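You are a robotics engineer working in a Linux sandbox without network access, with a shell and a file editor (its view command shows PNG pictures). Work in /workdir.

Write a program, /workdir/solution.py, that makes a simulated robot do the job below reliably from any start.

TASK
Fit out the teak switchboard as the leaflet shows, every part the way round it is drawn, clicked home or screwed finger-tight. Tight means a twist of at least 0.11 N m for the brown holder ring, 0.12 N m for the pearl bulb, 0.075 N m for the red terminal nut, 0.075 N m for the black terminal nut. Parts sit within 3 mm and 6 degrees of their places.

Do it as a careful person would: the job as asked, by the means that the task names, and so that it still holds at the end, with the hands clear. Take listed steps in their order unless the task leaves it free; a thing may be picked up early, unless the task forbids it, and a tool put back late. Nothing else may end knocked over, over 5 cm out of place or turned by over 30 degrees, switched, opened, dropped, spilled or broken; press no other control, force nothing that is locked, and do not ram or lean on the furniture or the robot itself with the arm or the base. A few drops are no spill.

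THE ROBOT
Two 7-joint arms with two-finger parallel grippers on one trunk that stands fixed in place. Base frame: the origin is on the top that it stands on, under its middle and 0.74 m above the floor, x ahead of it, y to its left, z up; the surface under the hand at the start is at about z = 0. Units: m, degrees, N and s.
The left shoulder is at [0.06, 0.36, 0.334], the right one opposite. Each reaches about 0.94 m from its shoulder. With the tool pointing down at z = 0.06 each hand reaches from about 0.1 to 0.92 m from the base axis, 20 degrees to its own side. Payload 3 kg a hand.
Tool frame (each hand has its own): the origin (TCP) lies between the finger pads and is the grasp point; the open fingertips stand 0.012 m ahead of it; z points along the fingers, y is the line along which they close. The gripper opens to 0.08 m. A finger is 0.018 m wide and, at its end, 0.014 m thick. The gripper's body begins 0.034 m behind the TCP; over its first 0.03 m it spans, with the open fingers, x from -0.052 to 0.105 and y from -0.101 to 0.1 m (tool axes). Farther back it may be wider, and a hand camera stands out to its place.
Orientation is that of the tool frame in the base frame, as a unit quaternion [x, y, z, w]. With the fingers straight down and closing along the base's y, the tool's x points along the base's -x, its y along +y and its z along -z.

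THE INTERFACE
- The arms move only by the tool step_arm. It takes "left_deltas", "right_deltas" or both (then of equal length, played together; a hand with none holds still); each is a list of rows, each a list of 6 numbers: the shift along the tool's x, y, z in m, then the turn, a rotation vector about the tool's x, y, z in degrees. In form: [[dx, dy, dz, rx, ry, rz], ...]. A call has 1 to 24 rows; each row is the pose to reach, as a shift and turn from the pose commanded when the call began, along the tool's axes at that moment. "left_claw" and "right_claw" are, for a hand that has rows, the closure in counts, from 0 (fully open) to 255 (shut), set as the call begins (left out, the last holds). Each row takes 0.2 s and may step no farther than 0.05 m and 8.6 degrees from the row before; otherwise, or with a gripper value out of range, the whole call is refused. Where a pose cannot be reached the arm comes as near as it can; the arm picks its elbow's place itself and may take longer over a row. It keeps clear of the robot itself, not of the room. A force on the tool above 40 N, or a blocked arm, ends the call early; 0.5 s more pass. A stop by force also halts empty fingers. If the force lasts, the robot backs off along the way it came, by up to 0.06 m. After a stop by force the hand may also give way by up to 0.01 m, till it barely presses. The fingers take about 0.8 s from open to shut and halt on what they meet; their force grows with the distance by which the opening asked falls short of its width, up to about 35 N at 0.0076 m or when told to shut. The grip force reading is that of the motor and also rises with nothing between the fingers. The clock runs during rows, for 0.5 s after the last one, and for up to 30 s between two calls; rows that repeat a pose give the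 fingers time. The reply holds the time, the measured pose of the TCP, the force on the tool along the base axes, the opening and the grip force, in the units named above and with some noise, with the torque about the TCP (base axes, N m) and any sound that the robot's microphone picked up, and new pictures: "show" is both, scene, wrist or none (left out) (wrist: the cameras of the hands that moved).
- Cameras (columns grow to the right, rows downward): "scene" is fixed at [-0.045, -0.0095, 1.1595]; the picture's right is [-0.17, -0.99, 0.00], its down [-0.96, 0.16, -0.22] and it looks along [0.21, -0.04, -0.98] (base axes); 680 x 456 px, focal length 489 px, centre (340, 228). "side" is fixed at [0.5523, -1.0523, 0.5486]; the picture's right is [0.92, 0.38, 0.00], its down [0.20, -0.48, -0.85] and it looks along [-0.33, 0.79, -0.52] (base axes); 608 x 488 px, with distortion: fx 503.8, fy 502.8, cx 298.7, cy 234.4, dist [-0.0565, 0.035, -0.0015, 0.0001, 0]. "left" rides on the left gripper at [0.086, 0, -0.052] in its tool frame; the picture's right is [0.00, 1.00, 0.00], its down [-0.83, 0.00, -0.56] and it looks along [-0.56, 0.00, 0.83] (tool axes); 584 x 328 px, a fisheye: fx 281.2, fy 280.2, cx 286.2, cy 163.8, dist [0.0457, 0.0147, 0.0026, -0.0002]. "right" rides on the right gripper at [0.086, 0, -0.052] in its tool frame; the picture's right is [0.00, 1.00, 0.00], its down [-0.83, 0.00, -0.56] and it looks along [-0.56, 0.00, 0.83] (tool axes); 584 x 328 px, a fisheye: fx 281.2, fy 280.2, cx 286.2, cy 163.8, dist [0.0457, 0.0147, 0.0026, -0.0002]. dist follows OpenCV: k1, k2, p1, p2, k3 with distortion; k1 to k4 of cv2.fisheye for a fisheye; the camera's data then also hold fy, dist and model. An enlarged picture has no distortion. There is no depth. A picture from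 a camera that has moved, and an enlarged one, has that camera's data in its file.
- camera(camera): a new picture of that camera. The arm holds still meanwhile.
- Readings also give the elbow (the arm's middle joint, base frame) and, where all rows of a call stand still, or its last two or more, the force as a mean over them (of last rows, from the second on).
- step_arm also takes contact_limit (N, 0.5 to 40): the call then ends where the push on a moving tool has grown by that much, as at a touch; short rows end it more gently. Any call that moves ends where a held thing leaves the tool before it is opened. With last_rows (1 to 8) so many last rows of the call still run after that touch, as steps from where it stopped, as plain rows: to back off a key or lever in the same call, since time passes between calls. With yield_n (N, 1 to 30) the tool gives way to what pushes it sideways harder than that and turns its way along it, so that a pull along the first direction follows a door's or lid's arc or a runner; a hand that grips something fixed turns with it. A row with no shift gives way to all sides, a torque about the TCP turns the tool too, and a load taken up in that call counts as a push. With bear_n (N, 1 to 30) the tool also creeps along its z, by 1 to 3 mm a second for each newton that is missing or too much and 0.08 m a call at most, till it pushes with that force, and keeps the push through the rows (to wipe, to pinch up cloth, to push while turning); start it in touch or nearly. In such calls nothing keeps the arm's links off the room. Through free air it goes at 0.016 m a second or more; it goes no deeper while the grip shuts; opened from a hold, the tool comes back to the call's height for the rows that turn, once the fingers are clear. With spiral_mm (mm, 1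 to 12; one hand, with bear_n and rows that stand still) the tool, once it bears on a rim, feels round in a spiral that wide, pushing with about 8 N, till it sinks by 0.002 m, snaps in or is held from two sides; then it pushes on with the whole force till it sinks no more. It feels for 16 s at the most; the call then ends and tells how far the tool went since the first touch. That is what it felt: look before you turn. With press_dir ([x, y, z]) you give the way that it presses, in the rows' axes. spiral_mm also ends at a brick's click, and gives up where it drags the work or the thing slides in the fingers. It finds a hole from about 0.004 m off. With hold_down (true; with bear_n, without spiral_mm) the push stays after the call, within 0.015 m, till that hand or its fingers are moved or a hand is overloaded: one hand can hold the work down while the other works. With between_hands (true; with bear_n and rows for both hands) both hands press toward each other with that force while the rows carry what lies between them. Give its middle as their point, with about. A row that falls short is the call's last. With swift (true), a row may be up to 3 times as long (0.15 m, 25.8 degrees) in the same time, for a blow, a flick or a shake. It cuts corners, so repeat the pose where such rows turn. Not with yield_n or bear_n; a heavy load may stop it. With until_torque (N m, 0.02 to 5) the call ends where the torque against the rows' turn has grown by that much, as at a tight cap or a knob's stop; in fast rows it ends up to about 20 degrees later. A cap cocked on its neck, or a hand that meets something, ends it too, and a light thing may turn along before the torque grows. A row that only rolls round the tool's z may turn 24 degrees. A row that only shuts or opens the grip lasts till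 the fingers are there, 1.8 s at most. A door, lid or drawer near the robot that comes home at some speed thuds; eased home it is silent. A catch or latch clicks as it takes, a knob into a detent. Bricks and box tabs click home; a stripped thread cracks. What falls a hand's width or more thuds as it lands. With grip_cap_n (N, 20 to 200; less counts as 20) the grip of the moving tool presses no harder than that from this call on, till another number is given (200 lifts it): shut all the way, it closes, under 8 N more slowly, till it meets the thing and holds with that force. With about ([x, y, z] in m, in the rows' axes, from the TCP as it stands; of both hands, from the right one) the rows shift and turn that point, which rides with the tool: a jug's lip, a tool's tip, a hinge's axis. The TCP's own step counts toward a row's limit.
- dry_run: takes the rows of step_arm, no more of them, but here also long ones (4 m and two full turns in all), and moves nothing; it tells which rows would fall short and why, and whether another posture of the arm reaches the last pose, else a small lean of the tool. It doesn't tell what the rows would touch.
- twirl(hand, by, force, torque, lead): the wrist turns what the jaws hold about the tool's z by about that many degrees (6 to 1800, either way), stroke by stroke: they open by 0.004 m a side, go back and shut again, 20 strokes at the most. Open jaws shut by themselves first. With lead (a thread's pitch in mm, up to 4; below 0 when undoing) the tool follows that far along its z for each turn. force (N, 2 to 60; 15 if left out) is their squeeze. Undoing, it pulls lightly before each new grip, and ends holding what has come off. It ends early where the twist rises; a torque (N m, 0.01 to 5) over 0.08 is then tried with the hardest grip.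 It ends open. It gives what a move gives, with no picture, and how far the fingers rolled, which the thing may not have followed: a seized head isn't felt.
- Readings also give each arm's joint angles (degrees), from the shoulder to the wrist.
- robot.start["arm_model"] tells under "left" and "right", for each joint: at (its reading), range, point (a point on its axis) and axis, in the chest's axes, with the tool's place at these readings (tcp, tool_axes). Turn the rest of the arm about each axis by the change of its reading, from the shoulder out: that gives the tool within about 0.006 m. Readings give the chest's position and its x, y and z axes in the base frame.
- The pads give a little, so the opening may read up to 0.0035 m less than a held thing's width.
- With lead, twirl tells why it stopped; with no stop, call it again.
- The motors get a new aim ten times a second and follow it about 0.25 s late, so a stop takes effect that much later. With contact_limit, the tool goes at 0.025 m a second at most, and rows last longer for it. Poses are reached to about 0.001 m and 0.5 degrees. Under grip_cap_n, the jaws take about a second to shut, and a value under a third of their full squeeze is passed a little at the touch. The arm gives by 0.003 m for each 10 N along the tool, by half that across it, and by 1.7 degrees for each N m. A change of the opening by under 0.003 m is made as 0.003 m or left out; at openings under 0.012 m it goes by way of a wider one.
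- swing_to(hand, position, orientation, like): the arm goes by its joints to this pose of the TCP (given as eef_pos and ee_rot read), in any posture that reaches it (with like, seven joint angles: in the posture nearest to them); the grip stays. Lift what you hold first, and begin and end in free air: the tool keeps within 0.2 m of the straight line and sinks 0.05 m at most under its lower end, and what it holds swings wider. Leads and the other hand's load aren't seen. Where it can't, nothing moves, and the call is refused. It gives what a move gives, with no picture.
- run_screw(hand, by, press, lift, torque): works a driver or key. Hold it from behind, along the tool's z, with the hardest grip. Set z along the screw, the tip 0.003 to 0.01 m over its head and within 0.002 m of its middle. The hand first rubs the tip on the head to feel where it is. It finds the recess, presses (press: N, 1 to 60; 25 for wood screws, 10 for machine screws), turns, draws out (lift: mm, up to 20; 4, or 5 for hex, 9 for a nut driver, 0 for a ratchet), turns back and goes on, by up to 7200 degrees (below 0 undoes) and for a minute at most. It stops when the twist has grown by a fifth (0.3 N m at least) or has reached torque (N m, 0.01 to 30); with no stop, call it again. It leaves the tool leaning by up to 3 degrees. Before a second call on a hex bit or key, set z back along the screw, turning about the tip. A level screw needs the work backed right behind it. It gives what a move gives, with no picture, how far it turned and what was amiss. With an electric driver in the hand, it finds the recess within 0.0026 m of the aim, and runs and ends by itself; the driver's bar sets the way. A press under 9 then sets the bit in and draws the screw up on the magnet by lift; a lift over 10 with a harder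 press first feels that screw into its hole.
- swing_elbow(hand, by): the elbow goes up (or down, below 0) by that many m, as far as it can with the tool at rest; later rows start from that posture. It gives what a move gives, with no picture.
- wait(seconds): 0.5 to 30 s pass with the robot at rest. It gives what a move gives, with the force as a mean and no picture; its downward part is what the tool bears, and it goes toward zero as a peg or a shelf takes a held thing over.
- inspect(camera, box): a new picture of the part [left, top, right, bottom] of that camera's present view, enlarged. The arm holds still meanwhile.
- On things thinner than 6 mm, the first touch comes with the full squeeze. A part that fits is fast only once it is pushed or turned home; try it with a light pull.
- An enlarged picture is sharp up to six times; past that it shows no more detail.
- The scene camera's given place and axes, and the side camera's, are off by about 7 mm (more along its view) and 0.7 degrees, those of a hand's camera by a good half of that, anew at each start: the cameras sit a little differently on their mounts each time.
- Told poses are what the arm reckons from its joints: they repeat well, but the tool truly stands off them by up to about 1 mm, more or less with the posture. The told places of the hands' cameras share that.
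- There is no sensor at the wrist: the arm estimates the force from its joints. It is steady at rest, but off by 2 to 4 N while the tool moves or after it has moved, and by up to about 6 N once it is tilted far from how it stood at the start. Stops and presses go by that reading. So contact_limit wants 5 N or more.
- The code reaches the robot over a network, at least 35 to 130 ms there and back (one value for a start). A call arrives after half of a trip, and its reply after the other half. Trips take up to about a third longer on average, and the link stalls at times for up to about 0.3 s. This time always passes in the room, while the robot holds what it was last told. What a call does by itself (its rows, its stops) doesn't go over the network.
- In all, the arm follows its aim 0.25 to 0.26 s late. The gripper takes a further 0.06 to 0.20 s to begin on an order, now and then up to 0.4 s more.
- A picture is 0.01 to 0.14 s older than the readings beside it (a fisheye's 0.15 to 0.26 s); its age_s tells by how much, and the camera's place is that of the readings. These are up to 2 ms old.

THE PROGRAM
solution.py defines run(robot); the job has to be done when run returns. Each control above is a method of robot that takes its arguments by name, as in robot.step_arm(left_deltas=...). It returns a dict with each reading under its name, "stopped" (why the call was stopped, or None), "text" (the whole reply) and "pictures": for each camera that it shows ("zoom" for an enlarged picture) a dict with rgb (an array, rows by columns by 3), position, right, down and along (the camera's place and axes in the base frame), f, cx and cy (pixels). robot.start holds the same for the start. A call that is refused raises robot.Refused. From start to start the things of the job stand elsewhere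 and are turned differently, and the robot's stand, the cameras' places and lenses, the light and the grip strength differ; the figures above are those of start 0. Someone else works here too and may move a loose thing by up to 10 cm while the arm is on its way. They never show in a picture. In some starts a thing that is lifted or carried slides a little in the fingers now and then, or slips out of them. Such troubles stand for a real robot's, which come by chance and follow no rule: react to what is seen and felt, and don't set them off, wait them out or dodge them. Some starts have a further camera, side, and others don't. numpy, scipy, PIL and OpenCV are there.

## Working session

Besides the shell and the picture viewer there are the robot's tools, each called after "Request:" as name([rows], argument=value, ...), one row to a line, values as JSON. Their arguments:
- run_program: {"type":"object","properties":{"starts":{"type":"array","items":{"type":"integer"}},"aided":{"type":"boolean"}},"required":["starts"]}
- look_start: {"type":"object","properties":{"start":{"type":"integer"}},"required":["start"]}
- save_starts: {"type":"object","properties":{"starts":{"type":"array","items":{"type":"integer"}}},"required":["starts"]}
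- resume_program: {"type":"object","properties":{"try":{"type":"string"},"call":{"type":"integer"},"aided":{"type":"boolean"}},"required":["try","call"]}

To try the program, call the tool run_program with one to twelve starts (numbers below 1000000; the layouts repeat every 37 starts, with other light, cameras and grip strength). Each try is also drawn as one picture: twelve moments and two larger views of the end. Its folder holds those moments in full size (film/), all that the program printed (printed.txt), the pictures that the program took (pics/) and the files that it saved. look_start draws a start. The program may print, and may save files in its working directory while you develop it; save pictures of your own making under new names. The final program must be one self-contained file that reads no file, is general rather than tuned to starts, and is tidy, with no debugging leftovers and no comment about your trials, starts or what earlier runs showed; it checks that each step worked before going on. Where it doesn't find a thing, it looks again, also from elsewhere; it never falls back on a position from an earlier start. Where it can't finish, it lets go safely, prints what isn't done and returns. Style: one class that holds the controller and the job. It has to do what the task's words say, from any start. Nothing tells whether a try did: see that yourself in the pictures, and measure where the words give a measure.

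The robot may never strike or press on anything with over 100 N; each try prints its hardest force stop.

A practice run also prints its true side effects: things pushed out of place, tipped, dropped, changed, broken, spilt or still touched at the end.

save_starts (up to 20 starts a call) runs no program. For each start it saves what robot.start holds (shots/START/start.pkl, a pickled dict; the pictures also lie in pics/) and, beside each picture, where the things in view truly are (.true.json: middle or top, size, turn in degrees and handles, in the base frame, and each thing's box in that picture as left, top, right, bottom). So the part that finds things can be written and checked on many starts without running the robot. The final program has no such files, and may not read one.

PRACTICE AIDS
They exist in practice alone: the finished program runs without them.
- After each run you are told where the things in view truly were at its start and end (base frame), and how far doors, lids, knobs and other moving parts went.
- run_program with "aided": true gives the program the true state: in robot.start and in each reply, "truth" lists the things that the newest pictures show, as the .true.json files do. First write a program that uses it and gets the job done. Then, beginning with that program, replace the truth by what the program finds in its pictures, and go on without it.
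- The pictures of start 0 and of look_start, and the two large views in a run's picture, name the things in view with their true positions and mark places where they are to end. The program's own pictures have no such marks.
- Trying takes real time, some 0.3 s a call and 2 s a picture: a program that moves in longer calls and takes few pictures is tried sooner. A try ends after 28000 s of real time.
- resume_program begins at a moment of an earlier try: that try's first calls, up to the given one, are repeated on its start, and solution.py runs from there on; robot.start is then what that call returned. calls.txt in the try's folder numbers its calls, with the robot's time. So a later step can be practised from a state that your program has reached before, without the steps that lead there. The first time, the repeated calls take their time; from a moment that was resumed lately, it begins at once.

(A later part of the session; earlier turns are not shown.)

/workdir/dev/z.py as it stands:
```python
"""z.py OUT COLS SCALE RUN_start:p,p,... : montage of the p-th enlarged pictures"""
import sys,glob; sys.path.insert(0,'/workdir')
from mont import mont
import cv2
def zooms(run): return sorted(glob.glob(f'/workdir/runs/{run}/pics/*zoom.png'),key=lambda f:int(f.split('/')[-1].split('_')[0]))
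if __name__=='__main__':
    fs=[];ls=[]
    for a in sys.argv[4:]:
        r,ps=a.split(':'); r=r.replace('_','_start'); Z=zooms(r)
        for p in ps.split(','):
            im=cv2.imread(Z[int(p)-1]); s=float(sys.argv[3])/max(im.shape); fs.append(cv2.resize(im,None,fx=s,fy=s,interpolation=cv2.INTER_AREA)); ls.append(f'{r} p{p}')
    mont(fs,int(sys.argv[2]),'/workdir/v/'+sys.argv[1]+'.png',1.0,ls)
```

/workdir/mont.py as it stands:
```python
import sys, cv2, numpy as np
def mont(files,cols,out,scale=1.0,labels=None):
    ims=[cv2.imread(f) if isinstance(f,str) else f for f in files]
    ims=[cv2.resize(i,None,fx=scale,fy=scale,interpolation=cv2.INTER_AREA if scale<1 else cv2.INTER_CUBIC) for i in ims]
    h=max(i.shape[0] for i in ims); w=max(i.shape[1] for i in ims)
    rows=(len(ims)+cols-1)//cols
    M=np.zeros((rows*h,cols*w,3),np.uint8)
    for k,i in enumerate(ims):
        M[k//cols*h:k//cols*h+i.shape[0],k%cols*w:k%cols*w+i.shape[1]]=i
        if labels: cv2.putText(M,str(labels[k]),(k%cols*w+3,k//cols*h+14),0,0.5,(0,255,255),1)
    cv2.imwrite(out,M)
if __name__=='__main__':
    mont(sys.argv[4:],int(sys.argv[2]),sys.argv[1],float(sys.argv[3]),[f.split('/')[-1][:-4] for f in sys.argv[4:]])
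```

```bash
cd /workdir; sed -n 420,671p src/h_robot.py
```

```text
        elif thing.tumbled:
            thing.pose = turned_over(thing, turn(y=180))
        raise RuntimeError(f"the face of the {thing.kind} is not to be seen")

    def see_load(self, wary):
        """See how the load sits in the fingers. Returns the view."""
        load, form = self.load, SHAPES[self.load.thing.kind]
        view = self.look(carry(self.tool @ inverse(load.grasp), form.middle / 2), form.radius + 0.04)
        view.depth = depth_of(view, self.fixtures + view.fingers + placed(self.things))
        held, support = fit_held(view, form, self.tool, inverse(load.square), wary)
        if support > 0.5:
            load.grasp = inverse(held)
        return view

    # ------------------------------------------------------------ handling

    def choose(self, thing):
        """The best way to take a thing, or None: to fit it if that goes well from where it is, else to move it."""
        room, choices = self.room(without=thing), []
        for search in (None, *SEARCHES):
            if search:
                ways = possible(room, ways_to_lift(SHAPES[thing.kind], thing.pose, *search), thing.pose)
                ways = ways_to_move(room, thing, ways, self.rests_for(thing))
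            else:
                ways = possible(room, ways_to_fit(room, thing.seat), thing.pose)
            for way in ways:
                way.cost += apart(self.tool, thing.pose @ way.grasp)[1] / 400 if way.hand == self.hand else 0.5
            for way in ranked(ways)[:25]:
                grasp = thing.pose @ way.grasp
                cramped = way.hand == self.hand and grasp[0, 3] < 0.3 and close(self.tool, grasp, 0.15, 60)
                short = self.shortfall([withdrawn(grasp, 0.04), grasp]) / MM if cramped else 0
                choices = ranked([*choices, amended(way, cost=way.cost + short, strain=way.strain + short)])
                if not short:
                    break
            if choices and choices[0].strain < 3.3 and choices[0].cost < DEAD_END / 2:
                break
        return choices[0] if choices else None

    def rests_for(self, thing):
        rest = self.round_rest
        return [rest.pose[:3, 3]] if thing.kind == "bulb" and not rest.lost else []

    def next_to_take(self, part):
        """The part and a way to take it or, if it is hemmed in, the same for a neighbour."""
        def distance(other):
            return np.linalg.norm(middle_of(other) - middle_of(part))

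        for thing in sorted((other for other in self.parts if not other.fitted and not other.lost), key=distance):
            way = distance(thing) < 0.14 and self.choose(thing)
            if way:
                return thing, way
        self.doubt(part)
        raise RuntimeError(f"neither hand can get at the {part.kind}")

    def pick(self, thing, way):
        """Take a thing, measuring it on the way down."""
        self.hover(thing, way)
        first = self.examine(thing)
        way = self.choose(thing)
        if not way:
            raise RuntimeError(f"the {thing.kind} is hemmed in")
        self.hover(thing, way)
        reach = 0.016 - carry(inverse(way.grasp), SHAPES[thing.kind].corners)[:, 2].min()
        self.slide(withdrawn(self.bound_for, reach + 0.012), opening=way.opening)
        second = self.look_at(thing)
        if not second.blocked:
            self.measure(thing, [second])
            if thing.loose or self.tool[2, 0] < -0.1:
                self.measure(thing, [first, second])
        grasp = thing.pose @ way.grasp
        if self.feel(grasp, by_way_of=withdrawn(grasp, reach)) > (4 if way.goal is None else 2.5) * MM:
            raise RuntimeError(f"the fingers met something on their way to the {thing.kind}")
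        self.set_grip(0)
        if self.opening < 0.008 or (way.goal is not None and not -4.5 * MM < self.opening - way.width < 2 * MM):
            self.set_grip(way.opening)
            raise RuntimeError(f"the fingers missed the {thing.kind}")
        self.load, thing.pose = amended(way, thing=thing, square=way.grasp), None
        self.slide(withdrawn(grasp, 0.035), 0.012)
        self.bound_for = None

    def set_down(self):
        """Leave the load on a free spot of the table."""
        load, thing = self.load, self.load.thing
        moves = ways_to_move(self.room(), thing, [amended(load, cost=0)], self.rests_for(thing))
        if not moves:
            raise RuntimeError(f"there is nowhere to leave the {thing.kind}")
        place = moves[0].place
        self.bound_for = place @ load.grasp
        self.travel(withdrawn(self.bound_for, HOVER))
        self.take_stock([self.look(place[:3, 3], 0.18)])
        if not possible(self.room(), [load], place):
            raise RuntimeError("the spot is not free any more")
        for rest in self.rests_for(thing):
            if np.linalg.norm(rest - place[:3, 3]) < 0.01:
                self.measure(self.round_rest, [self.look_at(self.round_rest)])
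                place = shift(*self.round_rest.pose[:3, 3] - rest) @ place
        self.see_load(wary=not close(load.grasp, load.square, 3 * MM, 3))
        goal = place @ load.grasp
        goal = shift(z=dip(goal, -MM) - 0.5 * MM) @ goal
        self.slide(shift(z=0.035) @ goal)
        if self.feel(goal) > 0.01:
            raise RuntimeError(f"the {thing.kind} met something on its way down")
        self.let_go(grounded(SHAPES[thing.kind], place), PICK_GAP)
        thing.pose = turned_over(thing, UPRIGHT)
        self.back_off()

    def aim(self, wary):
        """Bring the load just over its seat, by a picture of both. Returns the part's pose when it is home."""
        load, seat, board = self.load, self.load.thing.seat, self.eyes[self.hand].board
        self.bound_for = board @ load.goal @ load.grasp
        self.travel(shift(z=seat.depth + 0.014) @ self.bound_for)
        view = self.see_load(wary)
        if not close(load.grasp, load.square, 0.012, 8):
            raise RuntimeError(f"the {seat.kind} has shifted in the fingers")
        view.depth = depth_of(view, view.fingers + self.cargo() + placed(self.things))
        seen, support = fit_pose([view], BOARD, board, (1, 1, 0, 0, 0, 0), (2, 1.5, 1))
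        home = (seen if support > 0.5 else board) @ load.goal
        self.feel(shift(z=seat.depth + 0.002) @ home @ load.grasp)
        return home

    def press(self, force, rows=3, **options):
        self.step([self.tool] * rows, bear_n=force, press_dir=(-self.tool[2, :3]).tolist(), **options)
        self.check_load()

    def shove(self):
        """Push straight down firmly, then ease off."""
        self.press(29, rows=14)
        self.press(4, rows=10)

    def height_over(self, home):
        return (self.tool @ inverse(self.load.grasp) - home)[2, 3]

    def push_home(self):
        """Push the load into its seat till it clicks; if it binds in the grip, finish with the shut fingers' tips."""
        load, thing, self.sounds = self.load, self.load.thing, ""
        for spiral in (3, 5, 7):
            home = self.aim(wary=spiral > 3)
            self.press(20, spiral_mm=spiral)
            if not self.clicked and self.height_over(home) < thing.seat.depth - 3 * MM:
                self.shove()
            if "snap" in self.sounds or self.height_over(home) < 4 * MM:
                break
            self.feel(shift(z=thing.seat.depth + 0.004) @ home @ load.grasp)
        else:
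            raise RuntimeError(f"the {thing.kind} does not find its way in")
        self.let_go(home, SEAT_GAP)
        on_top = shift(z=dip(home @ load.square, carry(home, SHAPES[thing.kind].corners)[:, 2].max())) @ home @ load.square
        for _ in range(2):
            if not self.clicked:
                self.slide(shift(z=0.008 + (on_top - self.tool)[2, 3]) @ self.tool, 0.012)
                self.set_grip(0)
                self.feel(shift(z=-0.005) @ on_top, by_way_of=shift(z=0.008) @ on_top)
                self.shove()
        if "snap" not in self.sounds:
            raise RuntimeError(f"the {thing.kind} does not click home")

    def screw_home(self):
        """Set the load on its thread and turn it till it is tight."""
        load, thing, thread = self.load, self.load.thing, self.load.thing.seat.thread
        for spiral in (3, 5, 7):
            home = self.aim(wary=spiral > 3)
            self.feel(shift(z=thread.length - 3 * MM) @ home @ load.grasp)
            if self.height_over(home) > thread.length + 1.5 * MM:
                self.press(8, spiral_mm=spiral)
            if self.height_over(home) < thread.length + 1.5 * MM:
                break
        else:
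            raise RuntimeError(f"the {thing.kind} does not find its thread")
        if not close(load.grasp, load.square, 2 * MM, 2):
            self.set_grip(load.width + 2 * SEAT_GAP)
            self.slide(shift(z=thread.length) @ home @ load.square, 3 * MM)
        self.load, thing.pose, thing.loose, thing.tumbled = None, shift(z=thread.length) @ home, 10.0, True
        self.tighten(thing.kind, thread)
        thing.pose = home

    def tighten(self, kind, thread):
        """Turn what is between the fingers down its whole thread, till it takes the torque."""
        needed, rolled = 360 * thread.length / MM / thread.pitch, 0.0
        for _ in range(6):
            reply = self.call("twirl", hand=self.hand, by=min(1440, 1.5 * needed - rolled + 10), force=15,
                              torque=thread.torque, lead=thread.pitch)
            rolled += abs(reply.get("fingers rolled", 0))
            if "torque asked" in (reply["stopped"] or ""):
                if rolled > 0.7 * needed:
                    return
                self.call("twirl", hand=self.hand, by=-rolled - 90, force=30, lead=-thread.pitch)
                self.set_grip(self.opening + 2 * SEAT_GAP)
                raise RuntimeError(f"the {kind} sat askew on its thread")
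            if rolled > 1.5 * needed or self.opening < 0.005:
                break
        raise RuntimeError(f"the {kind} does not screw home")

    # ------------------------------------------------------------ the job

    def persist(self, task, attempts):
        """Call task(attempt) till it tells that it is done, backing off after each setback."""
        for attempt in range(attempts):
            try:
                if task(attempt):
                    return
            except RuntimeError as setback:
                print(f"Setback: {setback}.")
                if self.bound_for is not None:
                    self.snags[self.hand].append(self.bound_for)
                with contextlib.suppress(RuntimeError):
                    self.back_off()
        raise LookupError("no way to go on was found")

    def advance(self, part):
        """Take a part one move nearer to its seat; tells whether it is home."""
        if part.fitted:
            return True
        if self.load:
            self.set_down()
        if part.lost:
            self.search(part)
        self.pick(*self.next_to_take(part))
        if self.load.thing is not part or self.load.goal is None:
            return False
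        if part.seat.thread:
            self.screw_home()
        else:
            self.push_home()
        part.fitted = True
        self.back_off()
        return True

    def stand_clear(self, attempt):
        """Leave any load on a free spot or, failing that, on what lies under it, and park the hand."""
        if self.load and attempt < 3:
            self.set_down()
        elif self.load:
            self.feel(shift(z=-self.tool[2, 3]) @ self.tool)
            self.let_go(self.tool @ inverse(self.load.grasp), PICK_GAP)
        self.park()
        return True

    def run(self):
        try:
            self.persist(lambda attempt: self.get_bearings(8 * attempt) or True, 3)
            for part in self.parts:
                self.persist(lambda attempt: self.advance(part), ATTEMPTS)
        except LookupError as failure:
            print(f"Stopped: {failure}.")
        with contextlib.suppress(LookupError):
            self.persist(self.stand_clear, 6)
        left = [part.kind for part in self.parts if not part.fitted]
        print(f"Not fitted: {', '.join(left)}." if left else "The switchboard is fitted out.")


def run(robot):
    Fitter(robot).run()
```

```bash
cd /workdir; cat src/f_room.py src/g_plans.py
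```

```text
# ---------------------------------------------------------------- room for the hands

CELL = 2 * MM
MAP_CORNER, MAP_CELLS = np.array([-0.4, -1.1]), np.array([800, 1100])
MARGINS = (1, 3, 6, 11)                 # in cells
BALL = unit([spot for spot in itertools.product((-1, 0, 1), (-1, 0, 1), (-1, 0)) if any(spot)])


def cell_of(points):
    return np.clip(((points[..., :2] - MAP_CORNER) / CELL).astype(int), 0, MAP_CELLS - 1)


def pile_up(relief, solids, pose, grow=0.0):
    """Raise a map of heights to the tops of some bodies, grown all round by a length."""
    back = inverse(pose)
    for body in solids:
        corners = carry(pose, body.corners)
        (top, left), (bottom, right) = cell_of(corners.min(0) - grow), cell_of(corners.max(0) + grow) + 1
        spots = MAP_CORNER + CELL * (np.mgrid[top:bottom, left:right].reshape(2, -1).T + 0.5)
        enter, leave = pierce(carry(back, np.column_stack([spots, np.full(len(spots), 2)])), -2 * back[:3, 2], body, grow)
        window = relief[top:bottom, left:right]
        window[:] = np.maximum(window, np.where(enter < leave, 2 - 2 * enter, 0).reshape(window.shape))


def widen(relief):
    """The map with everything on it grown sideways by each of the margins."""
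    layers = []
    for cells in range(1, MARGINS[-1] + 1):
        relief = cv2.dilate(relief, cv2.getStructuringElement(cv2.MORPH_CROSS if cells % 2 else cv2.MORPH_RECT, (3, 3)))
        if cells in MARGINS:
            layers.append(relief)
    return np.stack(layers, -1)


def headroom(layers, points):
    """For rows of points, how far the lowest lies above each layer of the map."""
    cells = cell_of(points)
    return (points[..., 2:].astype(np.float32) - layers[cells[..., 0], cells[..., 1]]).min(-2)


PALM_SKIN = np.vstack([skin(PALM[:-1], 14 * MM), skin(PALM[-1:], 30 * MM)])
PALM_CORNERS = np.vstack([body.corners for body in PALM[1:3]] + [PALM[0].corners[4:36:9]])
FINGER_SKIN = skin(fingers(MM), 7 * MM)


def finger_skin(tools, openings):
    """Points on the fingers for rows of tool poses and openings."""
    spread = np.sign(FINGER_SKIN) * (0, 0.5, 0) * (np.reshape(openings, (-1, 1, 1)) - MM)
    return carry_each(tools, FINGER_SKIN + spread)


def arm_skin(arm, joints, tools):
    """Points on the palm, the wrist and the forearm for rows of postures."""
    _, points, axes = forward(arm, joints)
    elbow, wrist, side = points[:, 3], points[:, 5], 0.06 * axes[:, 5]
    centres = np.stack([wrist + side, wrist - side, wrist, 0.75 * wrist + 0.25 * elbow, (wrist + elbow) / 2], 1)
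    balls = (centres[:, :, None] + 0.06 * BALL).reshape(len(tools), centres.shape[1] * len(BALL), 3)
    return np.concatenate([carry_each(tools, PALM_SKIN), balls], 1)


def slack(arm, joints):
    """How many degrees postures keep from where the arm would begin to swing its elbow aside."""
    reserve = np.array([(20, 20), (10, 10), (20, 20), (30, 3), (20, 20), (8, 20), (29, 29)])
    return np.minimum(joints - arm.limits[:, 0] - reserve[:, 0], arm.limits[:, 1] - reserve[:, 1] - joints).min(1)


def way_out(tools):
    """The direction in which hands leave a grasp: up between the fingers or, if they lean far, straight back."""
    up = unit((0, 0, 1) - tools[..., 2:3, 1] * tools[..., :3, 1])
    return np.where(tools[..., 2:3, 2] < -0.87, up, -tools[..., :3, 2])


def withdrawn(tools, distance):
    tools = tools.copy()
    tools[..., :3, 3] += distance * way_out(tools)
    return tools


def between(start, goal, shares):
    """Poses on the straight way from one pose to another."""
    swing = rotation_vector(inverse(start) @ goal)
    return np.array([shift(*share * (goal - start)[:3, 3]) @ start @ turn(*share * swing) for share in shares])


def paced(poses, stride):
    """As many of the closely spaced poses of a way as make rows of at most one stride."""
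    distances, angles = apart(poses[:-1], poses[1:])
    way = np.r_[0, np.cumsum(np.maximum(distances / stride, angles / 7.5) + 1e-6)]
    places = np.interp(np.linspace(0, way[-1], int(way[-1] + 0.98) + 1)[1:], way, np.arange(len(poses)) - 1e-9)
    return [between(poses[int(place)], poses[int(place) + 1], [place % 1])[0] for place in places]


def routes(room, hand, start, goal, opening, cargo, floor):
    """Lists of rows that take a hand up, over everything and down to a pose; cargo holds points on its load.

    The later ones keep nearer to the open air in front of the robot, by a detour or by a slant of the rise and descent.
    """
    arm = room.arms[hand]
    open_air = arm.shoulder * (1, 0.6, 0) + (0.42, 0, 0)

    def raised(pose, level, slant):
        way = way_out(pose) if slant is None else np.array([*slant * unit((open_air - pose[:3, 3])[:2]), 1])
        return shift(*way * max(0, level - pose[2, 3]) / max(way[2], 0.3)) @ pose

    for margin, (detour, slant) in itertools.product((3, 1, 0), ((0, None), (0, 0), (0.12, None), (0.12, 0), (0.04, 0.7))):
        for rise in np.arange(0, 0.34, 0.03):
            level = max(floor, min(start[2, 3], goal[2, 3])) + rise
            first, last = raised(start, level, slant), raised(goal, level, slant)
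            ends = np.array([shift(*detour * unit((open_air - pose[:3, 3])[:2])) @ pose for pose in (first, last)])
            swing = forward(arm, np.linspace(*solve_arm(arm, ends)[0], 40))[0]
            swing[:, 2, 3] = np.linspace(*ends[:, 2, 3], len(swing))
            shares = np.linspace(0, 1, 6)
            way = np.vstack([between(first, ends[0], shares), swing[1:-1], between(ends[1], last, shares)])
            joints, reached = solve_arm(arm, way)
            points = np.concatenate([arm_skin(arm, joints, way), finger_skin(way, opening), carry_each(way, cargo)], 1)
            if (reached.all() or margin == 0) and headroom(room.layers, points)[:, margin].min() > 0.025:
                ramps = np.vstack([between(start, first, shares[1:]), between(goal, last, shares[1:])])
                if slant == 0 or headroom(room.layers, arm_skin(arm, solve_arm(arm, ramps)[0], ramps))[:, 0].min() > 0:
                    yield paced(np.array([start, first]), 0.035) + paced(way, 0.044) + paced(np.array([last, goal]), 0.025)
                break
# ---------------------------------------------------------------- choosing how to hold a part

HOVER = 0.09                            # the hand looks at a part from this far above its grasp
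PICK_GAP, SEAT_GAP = 5.5 * MM, 3.5 * MM  # room between each open finger and the part
PALM_GAPS = MM * np.array([3, 3, 7, 10])  # the height that the rest of a hand keeps over each layer of the map
STROKE = 160                            # how far the wrist turns a thread at a time
DEAD_END = 100                          # the cost of a move that brings a part no nearer to its seat
# Ever finer searches for a way to lift a part: the fingers' gap, the step of the tilt, the offsets and the skews.
SEARCHES = ((PICK_GAP, 9, (0,), ((0, 0),)),
            (SEAT_GAP, 3, (-1, -0.5, 0, 0.5, 1), ((0, 0),)),
            (SEAT_GAP, 3, (-1, 0, 1), tuple(itertools.product((-8, 0, 8), (-7, 0, 7)))))
FINGER_CORNERS = np.vstack([body.corners for body in fingers(0.02)])


def effort(room, hand, tools, openings, roll_weight):
    """How awkward each pose of a hand is, by the room about it and the arm's posture; infinite if it can't be."""
    arm, costs = room.arms[hand], np.full(len(tools), np.inf)
    tips = headroom(room.layers, finger_skin(tools, openings)) < 1.2 * MM
    clear = ~tips[:, 0]
    tools, both = tools[clear], np.vstack([tools[clear], withdrawn(tools[clear], HOVER)])
    if clear.any():
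        joints, reached = solve_arm(arm, both)
        spare = np.minimum(*np.split(np.where(reached, slack(arm, joints), -1), 2))
        body = np.minimum(*np.split(headroom(room.layers, arm_skin(arm, joints, both)), 2)) < PALM_GAPS
        cost = (tips[clear] @ (0, 1.5, 0.4, 0.1) + body @ (0, 0, 1.5, 0.5) + np.maximum(12 - spare, 0) / 8
                + roll_weight * np.abs(joints[:len(tools), 6] - arm.limits[6].mean()) / 400
                + np.linalg.norm(tools[:, :2, 3] - arm.shoulder[:2], axis=1) ** 2
                + 2 * (1 + tools[:, 2, 2]) + 4 * np.abs(tools[:, 2, 1]))
        for snag in room.snags[hand]:
            gap, swing = apart(tools, snag)
            cost += 6 * np.maximum(1 - gap / 0.03 - swing / 50, 0)
        costs[clear] = np.where((spare < 0) | body[:, 1], np.inf, cost)
    return costs


def efforts(room, ways, poses, roll_weight=1):
    """The cost of each way to hold a part (rows) with the effort of doing so at each of its poses (columns)."""
    tools = np.array(poses)[None] @ np.reshape([way.grasp for way in ways], (-1, 1, 4, 4))
    openings = np.array([[way.opening] * len(poses) for way in ways])
    costs = np.full(tools.shape[:2], np.inf)
    for hand in {way.hand for way in ways}:
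        hopeful = (np.array([[way.hand == hand] for way in ways]) & (tools[..., 2, 2] < -0.4) & (np.abs(tools[..., 2, 1]) < 0.6)
                   & (np.linalg.norm(tools[..., :2, 3] - room.arms[hand].shoulder[:2], axis=-1) < 0.92))
        for distance in (0, 0.02, 0.04, 0.06):
            corners = carry_each(withdrawn(tools[hopeful], distance), PALM_CORNERS)
            hopeful[hopeful] = headroom(room.layers, corners)[:, 1] > PALM_GAPS[1]
        if hopeful.any():
            cases, back = np.unique(np.column_stack([tools[hopeful].reshape(-1, 16), openings[hopeful]]).round(6),
                                    axis=0, return_inverse=True)
            costs[hopeful] = np.concatenate([effort(room, hand, some[:, :16].reshape(-1, 4, 4), some[:, 16], roll_weight)
                                             for some in np.array_split(cases, 1 + len(cases) // 100)])[back.ravel()]
    return costs + np.reshape([way.cost for way in ways], (-1, 1))


def ways_to_hold(grasps, width, gap, cost):
    """With either hand, each of some poses of the tool in a part's frame."""
    return [Record(hand=hand, grasp=grasp, width=width, opening=width + 2 * gap, cost=cost, goal=None)
            for grasp in grasps for hand in HANDS]


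def ranked(ways):
    return sorted((way for way in ways if np.isfinite(way.cost)), key=lambda way: way.cost)


def possible(room, ways, pose):
    """Those of the ways that can take a part in a pose, the cheapest first; strain is their cost so far."""
    costs = efforts(room, ways, [pose]).ravel()
    return ranked(amended(way, cost=cost, strain=cost) for way, cost in zip(ways, costs) if cost < np.inf)


def ways_to_fit(room, seat):
    """The ways to hold a part that take it to its seat; each one's goal is the part's pose on the board."""
    form = SHAPES[seat.kind]
    ways = [way for hold in form.holds
            for way in ways_to_hold(hold.frames @ DOWN @ shift(z=-PAD_AHEAD), hold.width, SEAT_GAP, 0)]
    goals = np.array([seat.pose @ turn(z=angle) for angle in range(0, 360, form.period or 15)])
    poses = shift(z=1.5 * MM) @ room.board @ goals
    costs = efforts(room, ways, poses)
    if seat.thread:
        costs += efforts(room, ways, poses @ turn(z=-STROKE / 2), roll_weight=30) / 2
    ways = ranked(amended(way, goal=goals[row.argmin()], cost=row.min()) for way, row in zip(ways, costs))
    return [amended(way, opening=way.width + 2 * PICK_GAP, cost=way.cost - ways[0].cost) for way in ways]


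def dip(tools, level=0.0):
    """How far hands have to rise for their fingers to clear a level."""
    return np.maximum(0, level + 2 * MM - tools[..., 2, 3] - (tools[..., 2, :3] @ FINGER_CORNERS.T).min(-1))


def ways_to_lift(form, pose, gap, step, offsets, skews):
    """The ways to take a part that rests in a pose.

    The tool tilts about the closing line in steps; the pads may sit off the middle by some shares of
    their play, and the closing line may be skewed by some pairs of a slope and a turn.
    """
    tilts = np.array([turn(y=tilt) @ shift(z=-PAD_AHEAD) for tilt in range(0, 360, step)])
    corners, ways = carry(pose, form.corners), []
    for rank, hold in enumerate(form.spare_holds):
        for frame, offset, (slope, twist) in itertools.product(pose @ hold.frames, offsets, skews):
            along = unit(np.cross(frame[:3, 1], (0, 0, 1)))
            play = 0.42 * np.ptp(corners @ along) if hold.flat else 5.5 * MM
            tools = shift(*offset * play * along) @ about(frame[:3, 3], turn(*slope * along) @ turn(z=twist)) @ frame @ tilts
            rises = dip(tools, corners[:, 2].min() + hold.width / 2 * abs(tools[0, 2, 1]))
            tools[:, 2, 3] += rises
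            depths = (tools[:, :3, 2] * tools[:, :3, 3]).sum(1) - (tools[:, :3, 2] @ corners.T).min(1)
            tools = tools[(tools[:, 2, 2] < -0.4) & (rises < 8 * MM) & (depths < 30 * MM)]
            ways += ways_to_hold(inverse(pose) @ tools, hold.width, gap,
                                 0.2 * rank + abs(offset) + (abs(slope) + abs(twist)) / 7)
    return ways


def ways_to_leave(form, ways, stance):
    """Those of the ways that can leave a part in a stance; in a squat one it may tip the last bit by itself.

    Their grasps become the tool's pose over the spot, and their goals the part's.
    """
    squat = carry(stance, form.middle)[2] < 0.012
    rolled = np.array([stance @ turn(z=angle) for angle in range(0, 360, form.alike or 15)])
    for way in ways:
        steepest = min(rolled @ way.grasp, key=lambda tool: round(tool[2, 2], 3))
        for tip in (0, -9, 9, -18, 18) if squat else (0,):
            goal = grounded(form, steepest @ turn(y=tip) @ inverse(way.grasp))
            fall = dip(goal @ way.grasp)
            tool = shift(z=fall) @ goal @ way.grasp
            if tool[2, 2] < -0.4 and fall < (3 if squat else 0.5) * MM and carry(tool, PALM_CORNERS)[:, 2].min() > PALM_GAPS[1]:
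                yield amended(way, grasp=tool, goal=shift(z=fall) @ goal, taken=way,
                              cost=way.cost + abs(tip) / 9 + 3 * (1 + tool[2, 2]))
                break


def free_spots(room):
    """Places on the table with room about them, the best first."""
    clear = CELL * cv2.distanceTransform(np.uint8(room.layers[..., 0] <= 0), cv2.DIST_L2, 3)
    grid = carry(room.board, np.mgrid[-0.48:0.48:0.015, -0.28:0.2:0.015, -BOARD_HEIGHT:0].reshape(3, -1).T)
    widths = clear[tuple(cell_of(grid).T)]
    reaches = np.array([np.linalg.norm((grid - arm.shoulder)[:, :2], axis=1) for arm in room.arms.values()])
    spots = []
    for index in np.argsort(0.1 * np.abs(reaches - 0.48).min(0) - np.minimum(widths, 0.08)):
        if widths[index] > 0.04 and all(np.linalg.norm(grid[index] - spot) > 0.06 for spot in spots):
            spots.append(grid[index])
    return spots


def ways_to_move(room, thing, ways, rests):
    """Those of the ways that move a thing to where it is easier to fit, the best first, each with its place there.

    It is stood on its foot if that goes well, else laid so that it can be stood up next.
    """
    form, moves = SHAPES[thing.kind], []
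    stand, spots = form.attitudes[0], free_spots(room)
    for stance in form.attitudes:
        rests = rests if stance is stand else []
        leaves = {}
        for way in ranked(itertools.islice(ways_to_leave(form, ways, stance), 150)):
            leaves.setdefault((way.hand, round(way.grasp[2, 0], 1)), []).append(way)
        if not leaves or (moves and moves[0].cost < 8):
            continue
        nexts = ways_to_fit(room, thing.seat) if stance is stand else [
            amended(way.taken, cost=way.cost + 3)
            for way in ways_to_leave(form, ways_to_lift(form, stance, *SEARCHES[0]), stand)]
        firsts = [amended(alike[0], cost=0) for alike in leaves.values()]
        places, costs = [], []
        for rank, spot in enumerate(rests + spots):
            turned = np.array([shift(*spot) @ turn(z=angle) for angle in range(0, 360, 30)])
            onward = efforts(room, nexts, turned @ stance).min(0, initial=DEAD_END)
            costs.append(efforts(room, firsts, turned) + onward + 0.1 * rank - 4 * (rank < len(rests)))
            places.extend(turned)
            if sum(cost.min() < DEAD_END for cost in costs) > 4:
                break
        moves = ranked(moves + [amended(way.taken, cost=way.cost + row.min(), place=places[row.argmin()] @ way.goal)
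                                for alike, row in zip(leaves.values(), np.hstack(costs)) for way in alike])
    return moves
```

```bash
cd /workdir; cat dev/rep.py; cat dev/harness.py; cat dev/edit.py
```

```text
import glob,json,re,sys,os,pickle
for f in sorted(glob.glob('/workdir/src/*.py')): exec(open(f).read())
sys.path.insert(0,'/workdir'); sys.path.insert(0,'/workdir/dev')
from mont import mont
from z import zooms
np.set_printoptions(suppress=True,linewidth=200,precision=2)
def raw(run,p):
    f=zooms(run)[p-1]; d=json.load(open(f[:-3]+'json')); d['rgb']=cv2.imread(f)[...,::-1]; return make_view(d)
def cal(run):
    c=f'/workdir/runs/{run}/cal.pkl'
    if os.path.exists(c): return pickle.load(open(c,'rb'))
    V=[raw(run,p) for p in range(1,21)]; first='left' if V[5].told[1,3]>0 else 'right'; second=({'left','right'}-{first}).pop()
    H=[first]*6+[second]*6+['left']*4+['right']*4
    B,_=find_board(V[:12]); E={}
    for h in HANDS: E[h]=calibrate([v for v,k in zip(V,H) if k==h and glimpse(v,B[:3,3])[1]],B)
    pickle.dump((H,E),open(c,'wb')); return H,E
def view(run,p,hand=None):
    H,E=cal(run); v=raw(run,p); v.pose=v.told@E[hand or H[p-1]][1]; return v
def draw(v,form,pose,col=(0,255,0),im=None):
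    im=np.ascontiguousarray(v.rgb[...,::-1]) if im is None else im
    for x,y in outline(v,form,inverse(v.pose)@pose,1.2*MM)[1]: cv2.circle(im,(int(x*8),int(y*8)),8,col,-1,cv2.LINE_AA,3)
    return im
def stream(f):
    out=[]
    with open(f,'rb') as g:
        while 1:
            try: out.append(pickle.load(g))
            except EOFError: return out
class Stub:
    Refused=ZeroDivisionError
    start=pickle.load(open('/workdir/shots/0/start.pkl','rb'))
def restore(run,p=None):
    """a Fitter as it stood at picture p, and a function giving any picture's view"""
    L={l['p']:l for l in stream(f'/workdir/runs/{run}/looks.pkl')}; S=stream(f'/workdir/runs/{run}/states.pkl')
    F=Fitter(Stub); st=[s for s in S if p is None or s['pics']<=p][-1:] or S[:1]; vars(F).update(st[0])
    if p: F.things=L[p]['things']; F.parts=F.things[:17]; F.round_rest=F.things[17]; F.load=L[p]['load']
    def V(p):
        l=L[p]; v=raw(run,p); v.eye=F.eyes[l['hand']]; v.pose=v.told@v.eye.error; v.fingers=[(fingers(l['opening']),l['tool'])]; v.l=l; return v
    return F,V
def ready(run,p):
    F,V=restore(run,p); F.draw_map(F.fixtures[-1][1]); return F,V
import os, sys, time, traceback, pickle, resource
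np.set_printoptions(suppress=True, linewidth=200)
LIMIT = 3900
TRUE = {'red switch module':'red switch','white switch module':'white switch','green switch module':'green switch','speed regulator':'regulator','black regulator knob':'knob','three-pin outlet module':'outlet','yellow plug-in tester':'tester','porcelain fuse carrier':'fuse carrier','brown holder ring':'holder ring','pearl bulb':'bulb','red terminal nut':'red nut','black terminal nut':'black nut','grey test capacitor':'grey capacitor'}
def mm(v): return np.round(np.asarray(v) * 1e3, 1)
def spy(name, tell):
    plain = globals()[name]
    def spied(*a, **k):
        r = plain(*a, **k); tell(r, *a); return r
    globals()[name] = spied
spy('fit_held', lambda r, v, f, t, h, w: print('   held', mm((r[0] @ inverse(h))[:3, 3]), rotation_vector(r[0] @ inverse(h))[1].round(1), round(r[1], 2)))
spy('read_ink', lambda r, v, f, p: print('   ink', round(heading(inverse(p) @ r[0])), round(r[1], 2)))
spy('calibrate', lambda r, *a: print('   cal', mm(r[0][:3, 3]), heading(r[0]).round(2), mm(r[1][:3, 3]), round(r[2], 2)))
spy('fit_pose', lambda r, v, f, p, *a: print('   board', mm((r[0] - p)[:2, 3]), round(r[1], 2)) if len(v) == 1 else 0)
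spy('fit_resting', lambda r, v, f, p, re=(0,), lo=0: print('   rest', mm((r[0] - p)[:2, 3]), round(lean(r[0])), round(r[1], 2)) if re[-1] == 1 else 0)
class Logged(Fitter):
    def __init__(self, robot):
        super().__init__(robot); self.t0 = time.time(); self.truth = []; self.n = 0; self.pics = 0
    def say(self, *a): print(f"[{self.n} p{self.pics} {self.readings['time_s']:.0f}s]", *a)
    def call(self, control, **k):
        if time.time() - self.t0 > LIMIT or self.readings['time_s'] > float(open('/workdir/SIMLIMIT').read()) or os.path.exists('/workdir/STOP'): raise SystemError('watchdog')
        self.n += 1; self.pics += control == 'inspect'; r = super().call(control, **k)
        if r.get('truth'): self.truth = r['truth']
        heard = [l for l in r['text'].split('\n') if 'heard' in l]
        if r['stopped'] or heard or control == 'twirl' or 'bear_n' in k:
            self.say('  ', control, 'bear' * ('bear_n' in k), (r['stopped'] or '').split('hand): ')[-1][:130].split('; the comm')[0], heard, r.get('fingers rolled', ''), mm(self.tool[:3, 3]), mm(self.opening))
        if 'short' in r['text'] and 'every row is in reach' not in r['text']:
            self.say('  SHORT', control, len(k[self.hand + '_deltas']), self.hand, np.int32(mm(self.tool[:3, 3])), np.int32(self.readings[self.hand + '_joint angles']), ' '.join(l for l in r['text'].split('\n') if 'short' in l or control == 'dry_run')[:700])
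        return r
    def look(self, *a):
        v = super().look(*a)
        with open('looks.pkl', 'ab') as f: pickle.dump(dict(p=self.pics, n=self.n, hand=self.hand, tool=self.tool, opening=self.opening, eye=v.eye, load=self.load, things=self.things, truth=self.truth, board=self.board), f)
        return v
    def advance(self, part):
        with open('states.pkl', 'ab') as f: pickle.dump({k: v for k, v in vars(self).items() if k not in ('robot', 'readings', 'relief', 't0')}, f)
        return super().advance(part)
    def error(self, thing, pose=None):
        p = carry(thing.pose if pose is None else pose, SHAPES[thing.kind].middle)
        T = [t for t in self.truth if TRUE.get(t['name'], t['name']) == thing.kind]
        if not T: return ''
        t = min(T, key=lambda t: np.linalg.norm(t['centre'] - p))
        return f"err {mm(p - t['centre'])} yaw {wrap(heading(thing.pose if pose is None else pose) - t['yaw'], SHAPES[thing.kind].period or 1):.0f} tilt {t['tilt']}"
    def hunt(self, views, lost, zeal):
        t = time.process_time(); r = super().hunt(views, lost, zeal)
        if lost: self.say('hunt', f'{time.process_time() - t:.0f}s', *(f"{a.kind}:" + (f"{b.merit:.2f}@{np.int32(mm(middle_of(b)))}/{lean(b.pose):.0f}" if b else 'NONE') for a, b in zip(lost, r)))
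        return r
    def measure(self, thing, *a):
        super().measure(thing, *a); self.say('  measured', self.error(thing))
    def pick(self, thing, way):
        self.say('PICK', thing.kind, way.hand, 'fit' if way.goal is not None else 'move', round(way.cost, 1), 'cpu', round(time.process_time()))
        super().pick(thing, way); self.say('  took', self.hand, mm(self.opening), 'lean', round(180 - lean(self.tool)), np.int32(self.readings[self.hand + '_joint angles']))
    def see_load(self, wary):
        r = super().see_load(wary); self.say('  load', self.error(self.load.thing, self.tool @ inverse(self.load.grasp))); return r
    def let_go(self, pose, gap):
        self.say('  let go', mm(pose[:3, 3]), 'off', mm((self.tool @ inverse(self.load.grasp) - pose)[:3, 3]), np.int32(self.readings[self.hand + '_joint angles'])); super().let_go(pose, gap)
def run(robot):
    out = sys.stdout; sys.stdout = open('log.txt', 'w', buffering=1); F = Logged(robot)
    try: F.run()
    except SystemError: print("WATCHDOG")
    except Exception: traceback.print_exc(file=sys.stdout)
    finally:
        print('real', round(time.time() - F.t0), 'cpu', round(time.process_time()), 'MB', resource.getrusage(0).ru_maxrss // 1024); sys.stdout = out
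        print('left', [p.kind for p in F.parts if not p.fitted])
def sub(f,a,b):
    f='/workdir/src/'+f if '/' not in f else f
    s=open(f).read(); assert s.count(a)==1,(f,a,s.count(a)); open(f,'w').write(s.replace(a,b))
def cut(f,a,b,new):
    f='/workdir/src/'+f if '/' not in f else f
    s=open(f).read(); i=s.index(a); j=s.index(b,i) if b else len(s); open(f,'w').write(s[:i]+new+s[j:])
```

```bash
cd /workdir; cat src/a_geometry.py | sed -n 1,170p; grep -n "def " src/c_edges.py src/d_*.py
```

```text
"""Fit out the test switchboard with two arms.

Lengths are metres and angles degrees, except in the shape tables, which are in millimetres.
Poses are 4 x 4 matrices. The board's frame has its origin in the middle of its face plate,
x along the row of switches, y toward the leaflet and z up. A part's frame has its origin under
its foot and the board's axes when it sits the way round that the leaflet draws it.
"""
import contextlib
import itertools
import re
from types import SimpleNamespace as Record

import cv2
import numpy as np
from scipy.optimize import linear_sum_assignment
from scipy.spatial import ConvexHull
from scipy.spatial.transform import Rotation

MM = 0.001
HANDS = ("left", "right")


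def amended(record, **changes):
    return Record(**{**vars(record), **changes})


# ---------------------------------------------------------------- poses

def shift(x=0.0, y=0.0, z=0.0):
    pose = np.eye(4)
    pose[:3, 3] = x, y, z
    return pose


def turn(x=0.0, y=0.0, z=0.0):
    """The turn about a rotation vector given in degrees."""
    pose = np.eye(4)
    pose[:3, :3] = cv2.Rodrigues(np.radians([float(x), float(y), float(z)]))[0]
    return pose


def inverse(pose):
    back = np.eye(4)
    back[:3, :3] = pose[:3, :3].T
    back[:3, 3] = -pose[:3, 3] @ pose[:3, :3]
    return back


def carry(pose, points):
    return np.asarray(points) @ pose[:3, :3].T + pose[:3, 3]


def carry_each(poses, points):
    return points @ poses[:, :3, :3].transpose(0, 2, 1) + poses[:, None, :3, 3]


def apart(pose, other):
    """The distance and the angle between two poses."""
    difference = pose - other
    chord = np.linalg.norm(difference[..., :3, :3], axis=(-1, -2)) / np.sqrt(8)
    return np.linalg.norm(difference[..., :3, 3], axis=-1), 2 * np.degrees(np.arcsin(np.minimum(chord, 1)))


def close(pose, other, distance, angle):
    gap, swing = apart(pose, other)
    return gap < distance and swing < angle


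def rotation_vector(pose):
    return Rotation.from_matrix(pose[:3, :3]).as_rotvec(degrees=True)


def heading(pose):
    return np.degrees(np.arctan2(pose[1, 0], pose[0, 0]))


def lean(pose):
    """The angle between a frame's z axis and the vertical."""
    return np.degrees(np.arccos(np.clip(pose[2, 2], -1, 1)))


def wrap(angle, period=360.0):
    return (angle + period / 2) % period - period / 2


def unit(vectors):
    vectors = np.asarray(vectors, float)
    return vectors / (np.linalg.norm(vectors, axis=-1, keepdims=True) + 1e-12)


def about(point, motion):
    """A motion whose turn is centred on the given point."""
    return shift(*point) @ motion @ shift(*-np.asarray(point))


# ---------------------------------------------------------------- shapes

def section(z, width, length=None, radius=None, at=(0, 0)):
    """Corners of a level outline: a circle, or a rectangle with rounded corners."""
    if length is None:
        length, radius = width, width / 2
    radius = radius or 0.0
    steps = 1 if radius == 0 else 3 if radius < 2.2 else 5 if radius < 6 else 9
    corners = []
    for quarter, (sx, sy) in enumerate(((1, 1), (-1, 1), (-1, -1), (1, -1))):
        for angle in np.radians(90 * quarter + np.linspace(0, 90, steps)):
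            corners.append((at[0] + sx * (width / 2 - radius) + radius * np.cos(angle),
                            at[1] + sy * (length / 2 - radius) + radius * np.sin(angle), z))
    corners = np.array(corners) * MM
    return corners[np.linalg.norm(corners - np.roll(corners, 1, 0), axis=1) > 1e-7]


def solid(colour, *sections):
    """The convex body spanned by some outlines."""
    corners = np.vstack(sections)
    planes = np.unique(ConvexHull(corners).equations.round(6), axis=0)
    middle = (corners.min(0) + corners.max(0)) / 2
    return Record(colour=colour, corners=corners, planes=planes, middle=middle,
                  radius=np.linalg.norm(corners - middle, axis=1).max())


def prism(colour, bottom, top, width, length=None, radius=None, at=(0, 0)):
    return solid(colour, section(bottom, width, length, radius, at), section(top, width, length, radius, at))


def pillow(colour, bottom, top, width, length, radius):
    """A box with all its edges rounded."""
    sections = []
    for angle in np.radians((0, 45, 90)):
        inset, rise = radius * (1 - np.cos(angle)), radius * (1 - np.sin(angle))
        for z in (bottom + rise, top - rise):
            sections.append(section(z, width - 2 * inset, length - 2 * inset, round(radius - inset, 6)))
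    return solid(colour, *sections)


def lathe(colour, *profile, at=(0, 0)):
    """A round body from pairs of height and diameter."""
    return solid(colour, *(section(z, diameter, at=at) for z, diameter in profile))


def mark(colour, corners):
    """An outline that shows on an upper face; its colour, if any, fills it."""
    return Record(colour=colour, corners=corners)


def shape(solids, marks=(), **facts):
    corners = np.vstack([body.corners for body in solids])
    middle = (corners.min(0) + corners.max(0)) / 2
    return Record(solids=list(solids), marks=list(marks), corners=corners, middle=middle,
                  radius=np.linalg.norm(corners - middle, axis=1).max(), **facts)


def pierce(starts, rays, body, grow=0.0):
    """The shares of their length at which rays enter and leave a convex body; a miss leaves first."""
    outside = starts @ body.planes[:, :3].T + body.planes[:, 3] - grow
    slope = rays @ body.planes[:, :3].T
    slope[np.abs(slope) < 1e-12] = 1e-12
    crossing = -outside / slope
    return np.where(slope < 0, crossing, 0).max(-1, initial=0), np.where(slope > 0, crossing, 1).min(-1, initial=1)


def skin(solids, spacing):
    """Points spread over the surfaces of some bodies."""
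    points = []
    for body in solids:
        low, high = body.corners.min(0), body.corners.max(0)
        grid = np.array(list(itertools.product(*map(np.linspace, low, high, 2 + ((high - low) // spacing).astype(int)))))
        rays = grid[((grid == low) | (grid == high)).any(1)] - body.middle
        points.append(body.middle + rays * pierce(body.middle, rays, body)[1][:, None])
    return np.vstack(points)
src/c_edges.py:7:def picture_pose(picture):
src/c_edges.py:15:def make_view(picture):
src/c_edges.py:23:def project(view, points):
src/c_edges.py:28:def rays_of(view, pixels):
src/c_edges.py:33:def sample(image, pixels):
src/c_edges.py:38:def depth_of(view, scenery):
src/c_edges.py:52:def in_sight(view, ahead):
src/c_edges.py:62:def hidden(points, eye, body):
src/c_edges.py:73:def visible(view, form, seen, points):
src/c_edges.py:81:def beads(corners, spacing):
src/c_edges.py:93:def outline(view, form, seen, spacing):
src/c_edges.py:112:def find_edges(view, pixels, normals, reach):
src/c_edges.py:129:def fit_edges(views, form, place, spreads, reaches, spacing=1.2 * MM, start=None):
src/c_edges.py:151:        def misfit(trial):
src/d_board.py:3:def glimpse(view, points):
src/d_board.py:10:def mosaic(views, images, points):
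src/d_board.py:19:def fit_pose(views, form, pose, spreads, reaches, spacing=1.2 * MM):
src/d_board.py:24:    def moved(numbers):
src/d_board.py:32:def find_board(views):
src/d_board.py:54:def find_leaflet(views, board):
src/d_board.py:70:def calibrate(views, board):
src/d_board.py:72:    def unpack(numbers):
src/d_board.py:75:    def place(numbers, view):
src/d_parts.py:23:def study(view, table, cast):
src/d_parts.py:48:def share_shown(view, form, pose):
src/d_parts.py:52:def likeness(view, form, pose, shifts):
src/d_parts.py:64:    def index(places, scale):
src/d_parts.py:72:def best_nearby(views, form, pose, reach, step=1 * MM):
src/d_parts.py:84:def ground_point(view, pixel, height):
src/d_parts.py:90:def leads(view, form, unexplained):
src/d_parts.py:102:def spins(form, pose):
src/d_parts.py:107:def guess_poses(view, form, pixel, stances):
src/d_parts.py:119:def fit_resting(views, form, pose, reaches=(3, 2, 1.2), loose=0.0):
src/d_parts.py:123:    def moved(numbers):
src/d_parts.py:132:def sighting(views, form, pose, loose):
src/d_parts.py:143:def sightings(views, form, stances, loose):
src/d_parts.py:155:def guises(form, stage):
src/d_parts.py:165:def middle_of(thing):
src/d_parts.py:169:def share_out(found, kinds):
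src/d_parts.py:185:def lowest(thing):
src/d_parts.py:189:def turned_over(thing, change):
src/d_parts.py:202:def poses_at(thing):
src/d_parts.py:210:def read_ink(view, form, pose):
src/d_parts.py:229:def fit_held(view, form, tool, held, wary):
src/d_parts.py:231:    def moved(numbers):
src/d_parts.py:234:    def place(numbers, view):
```

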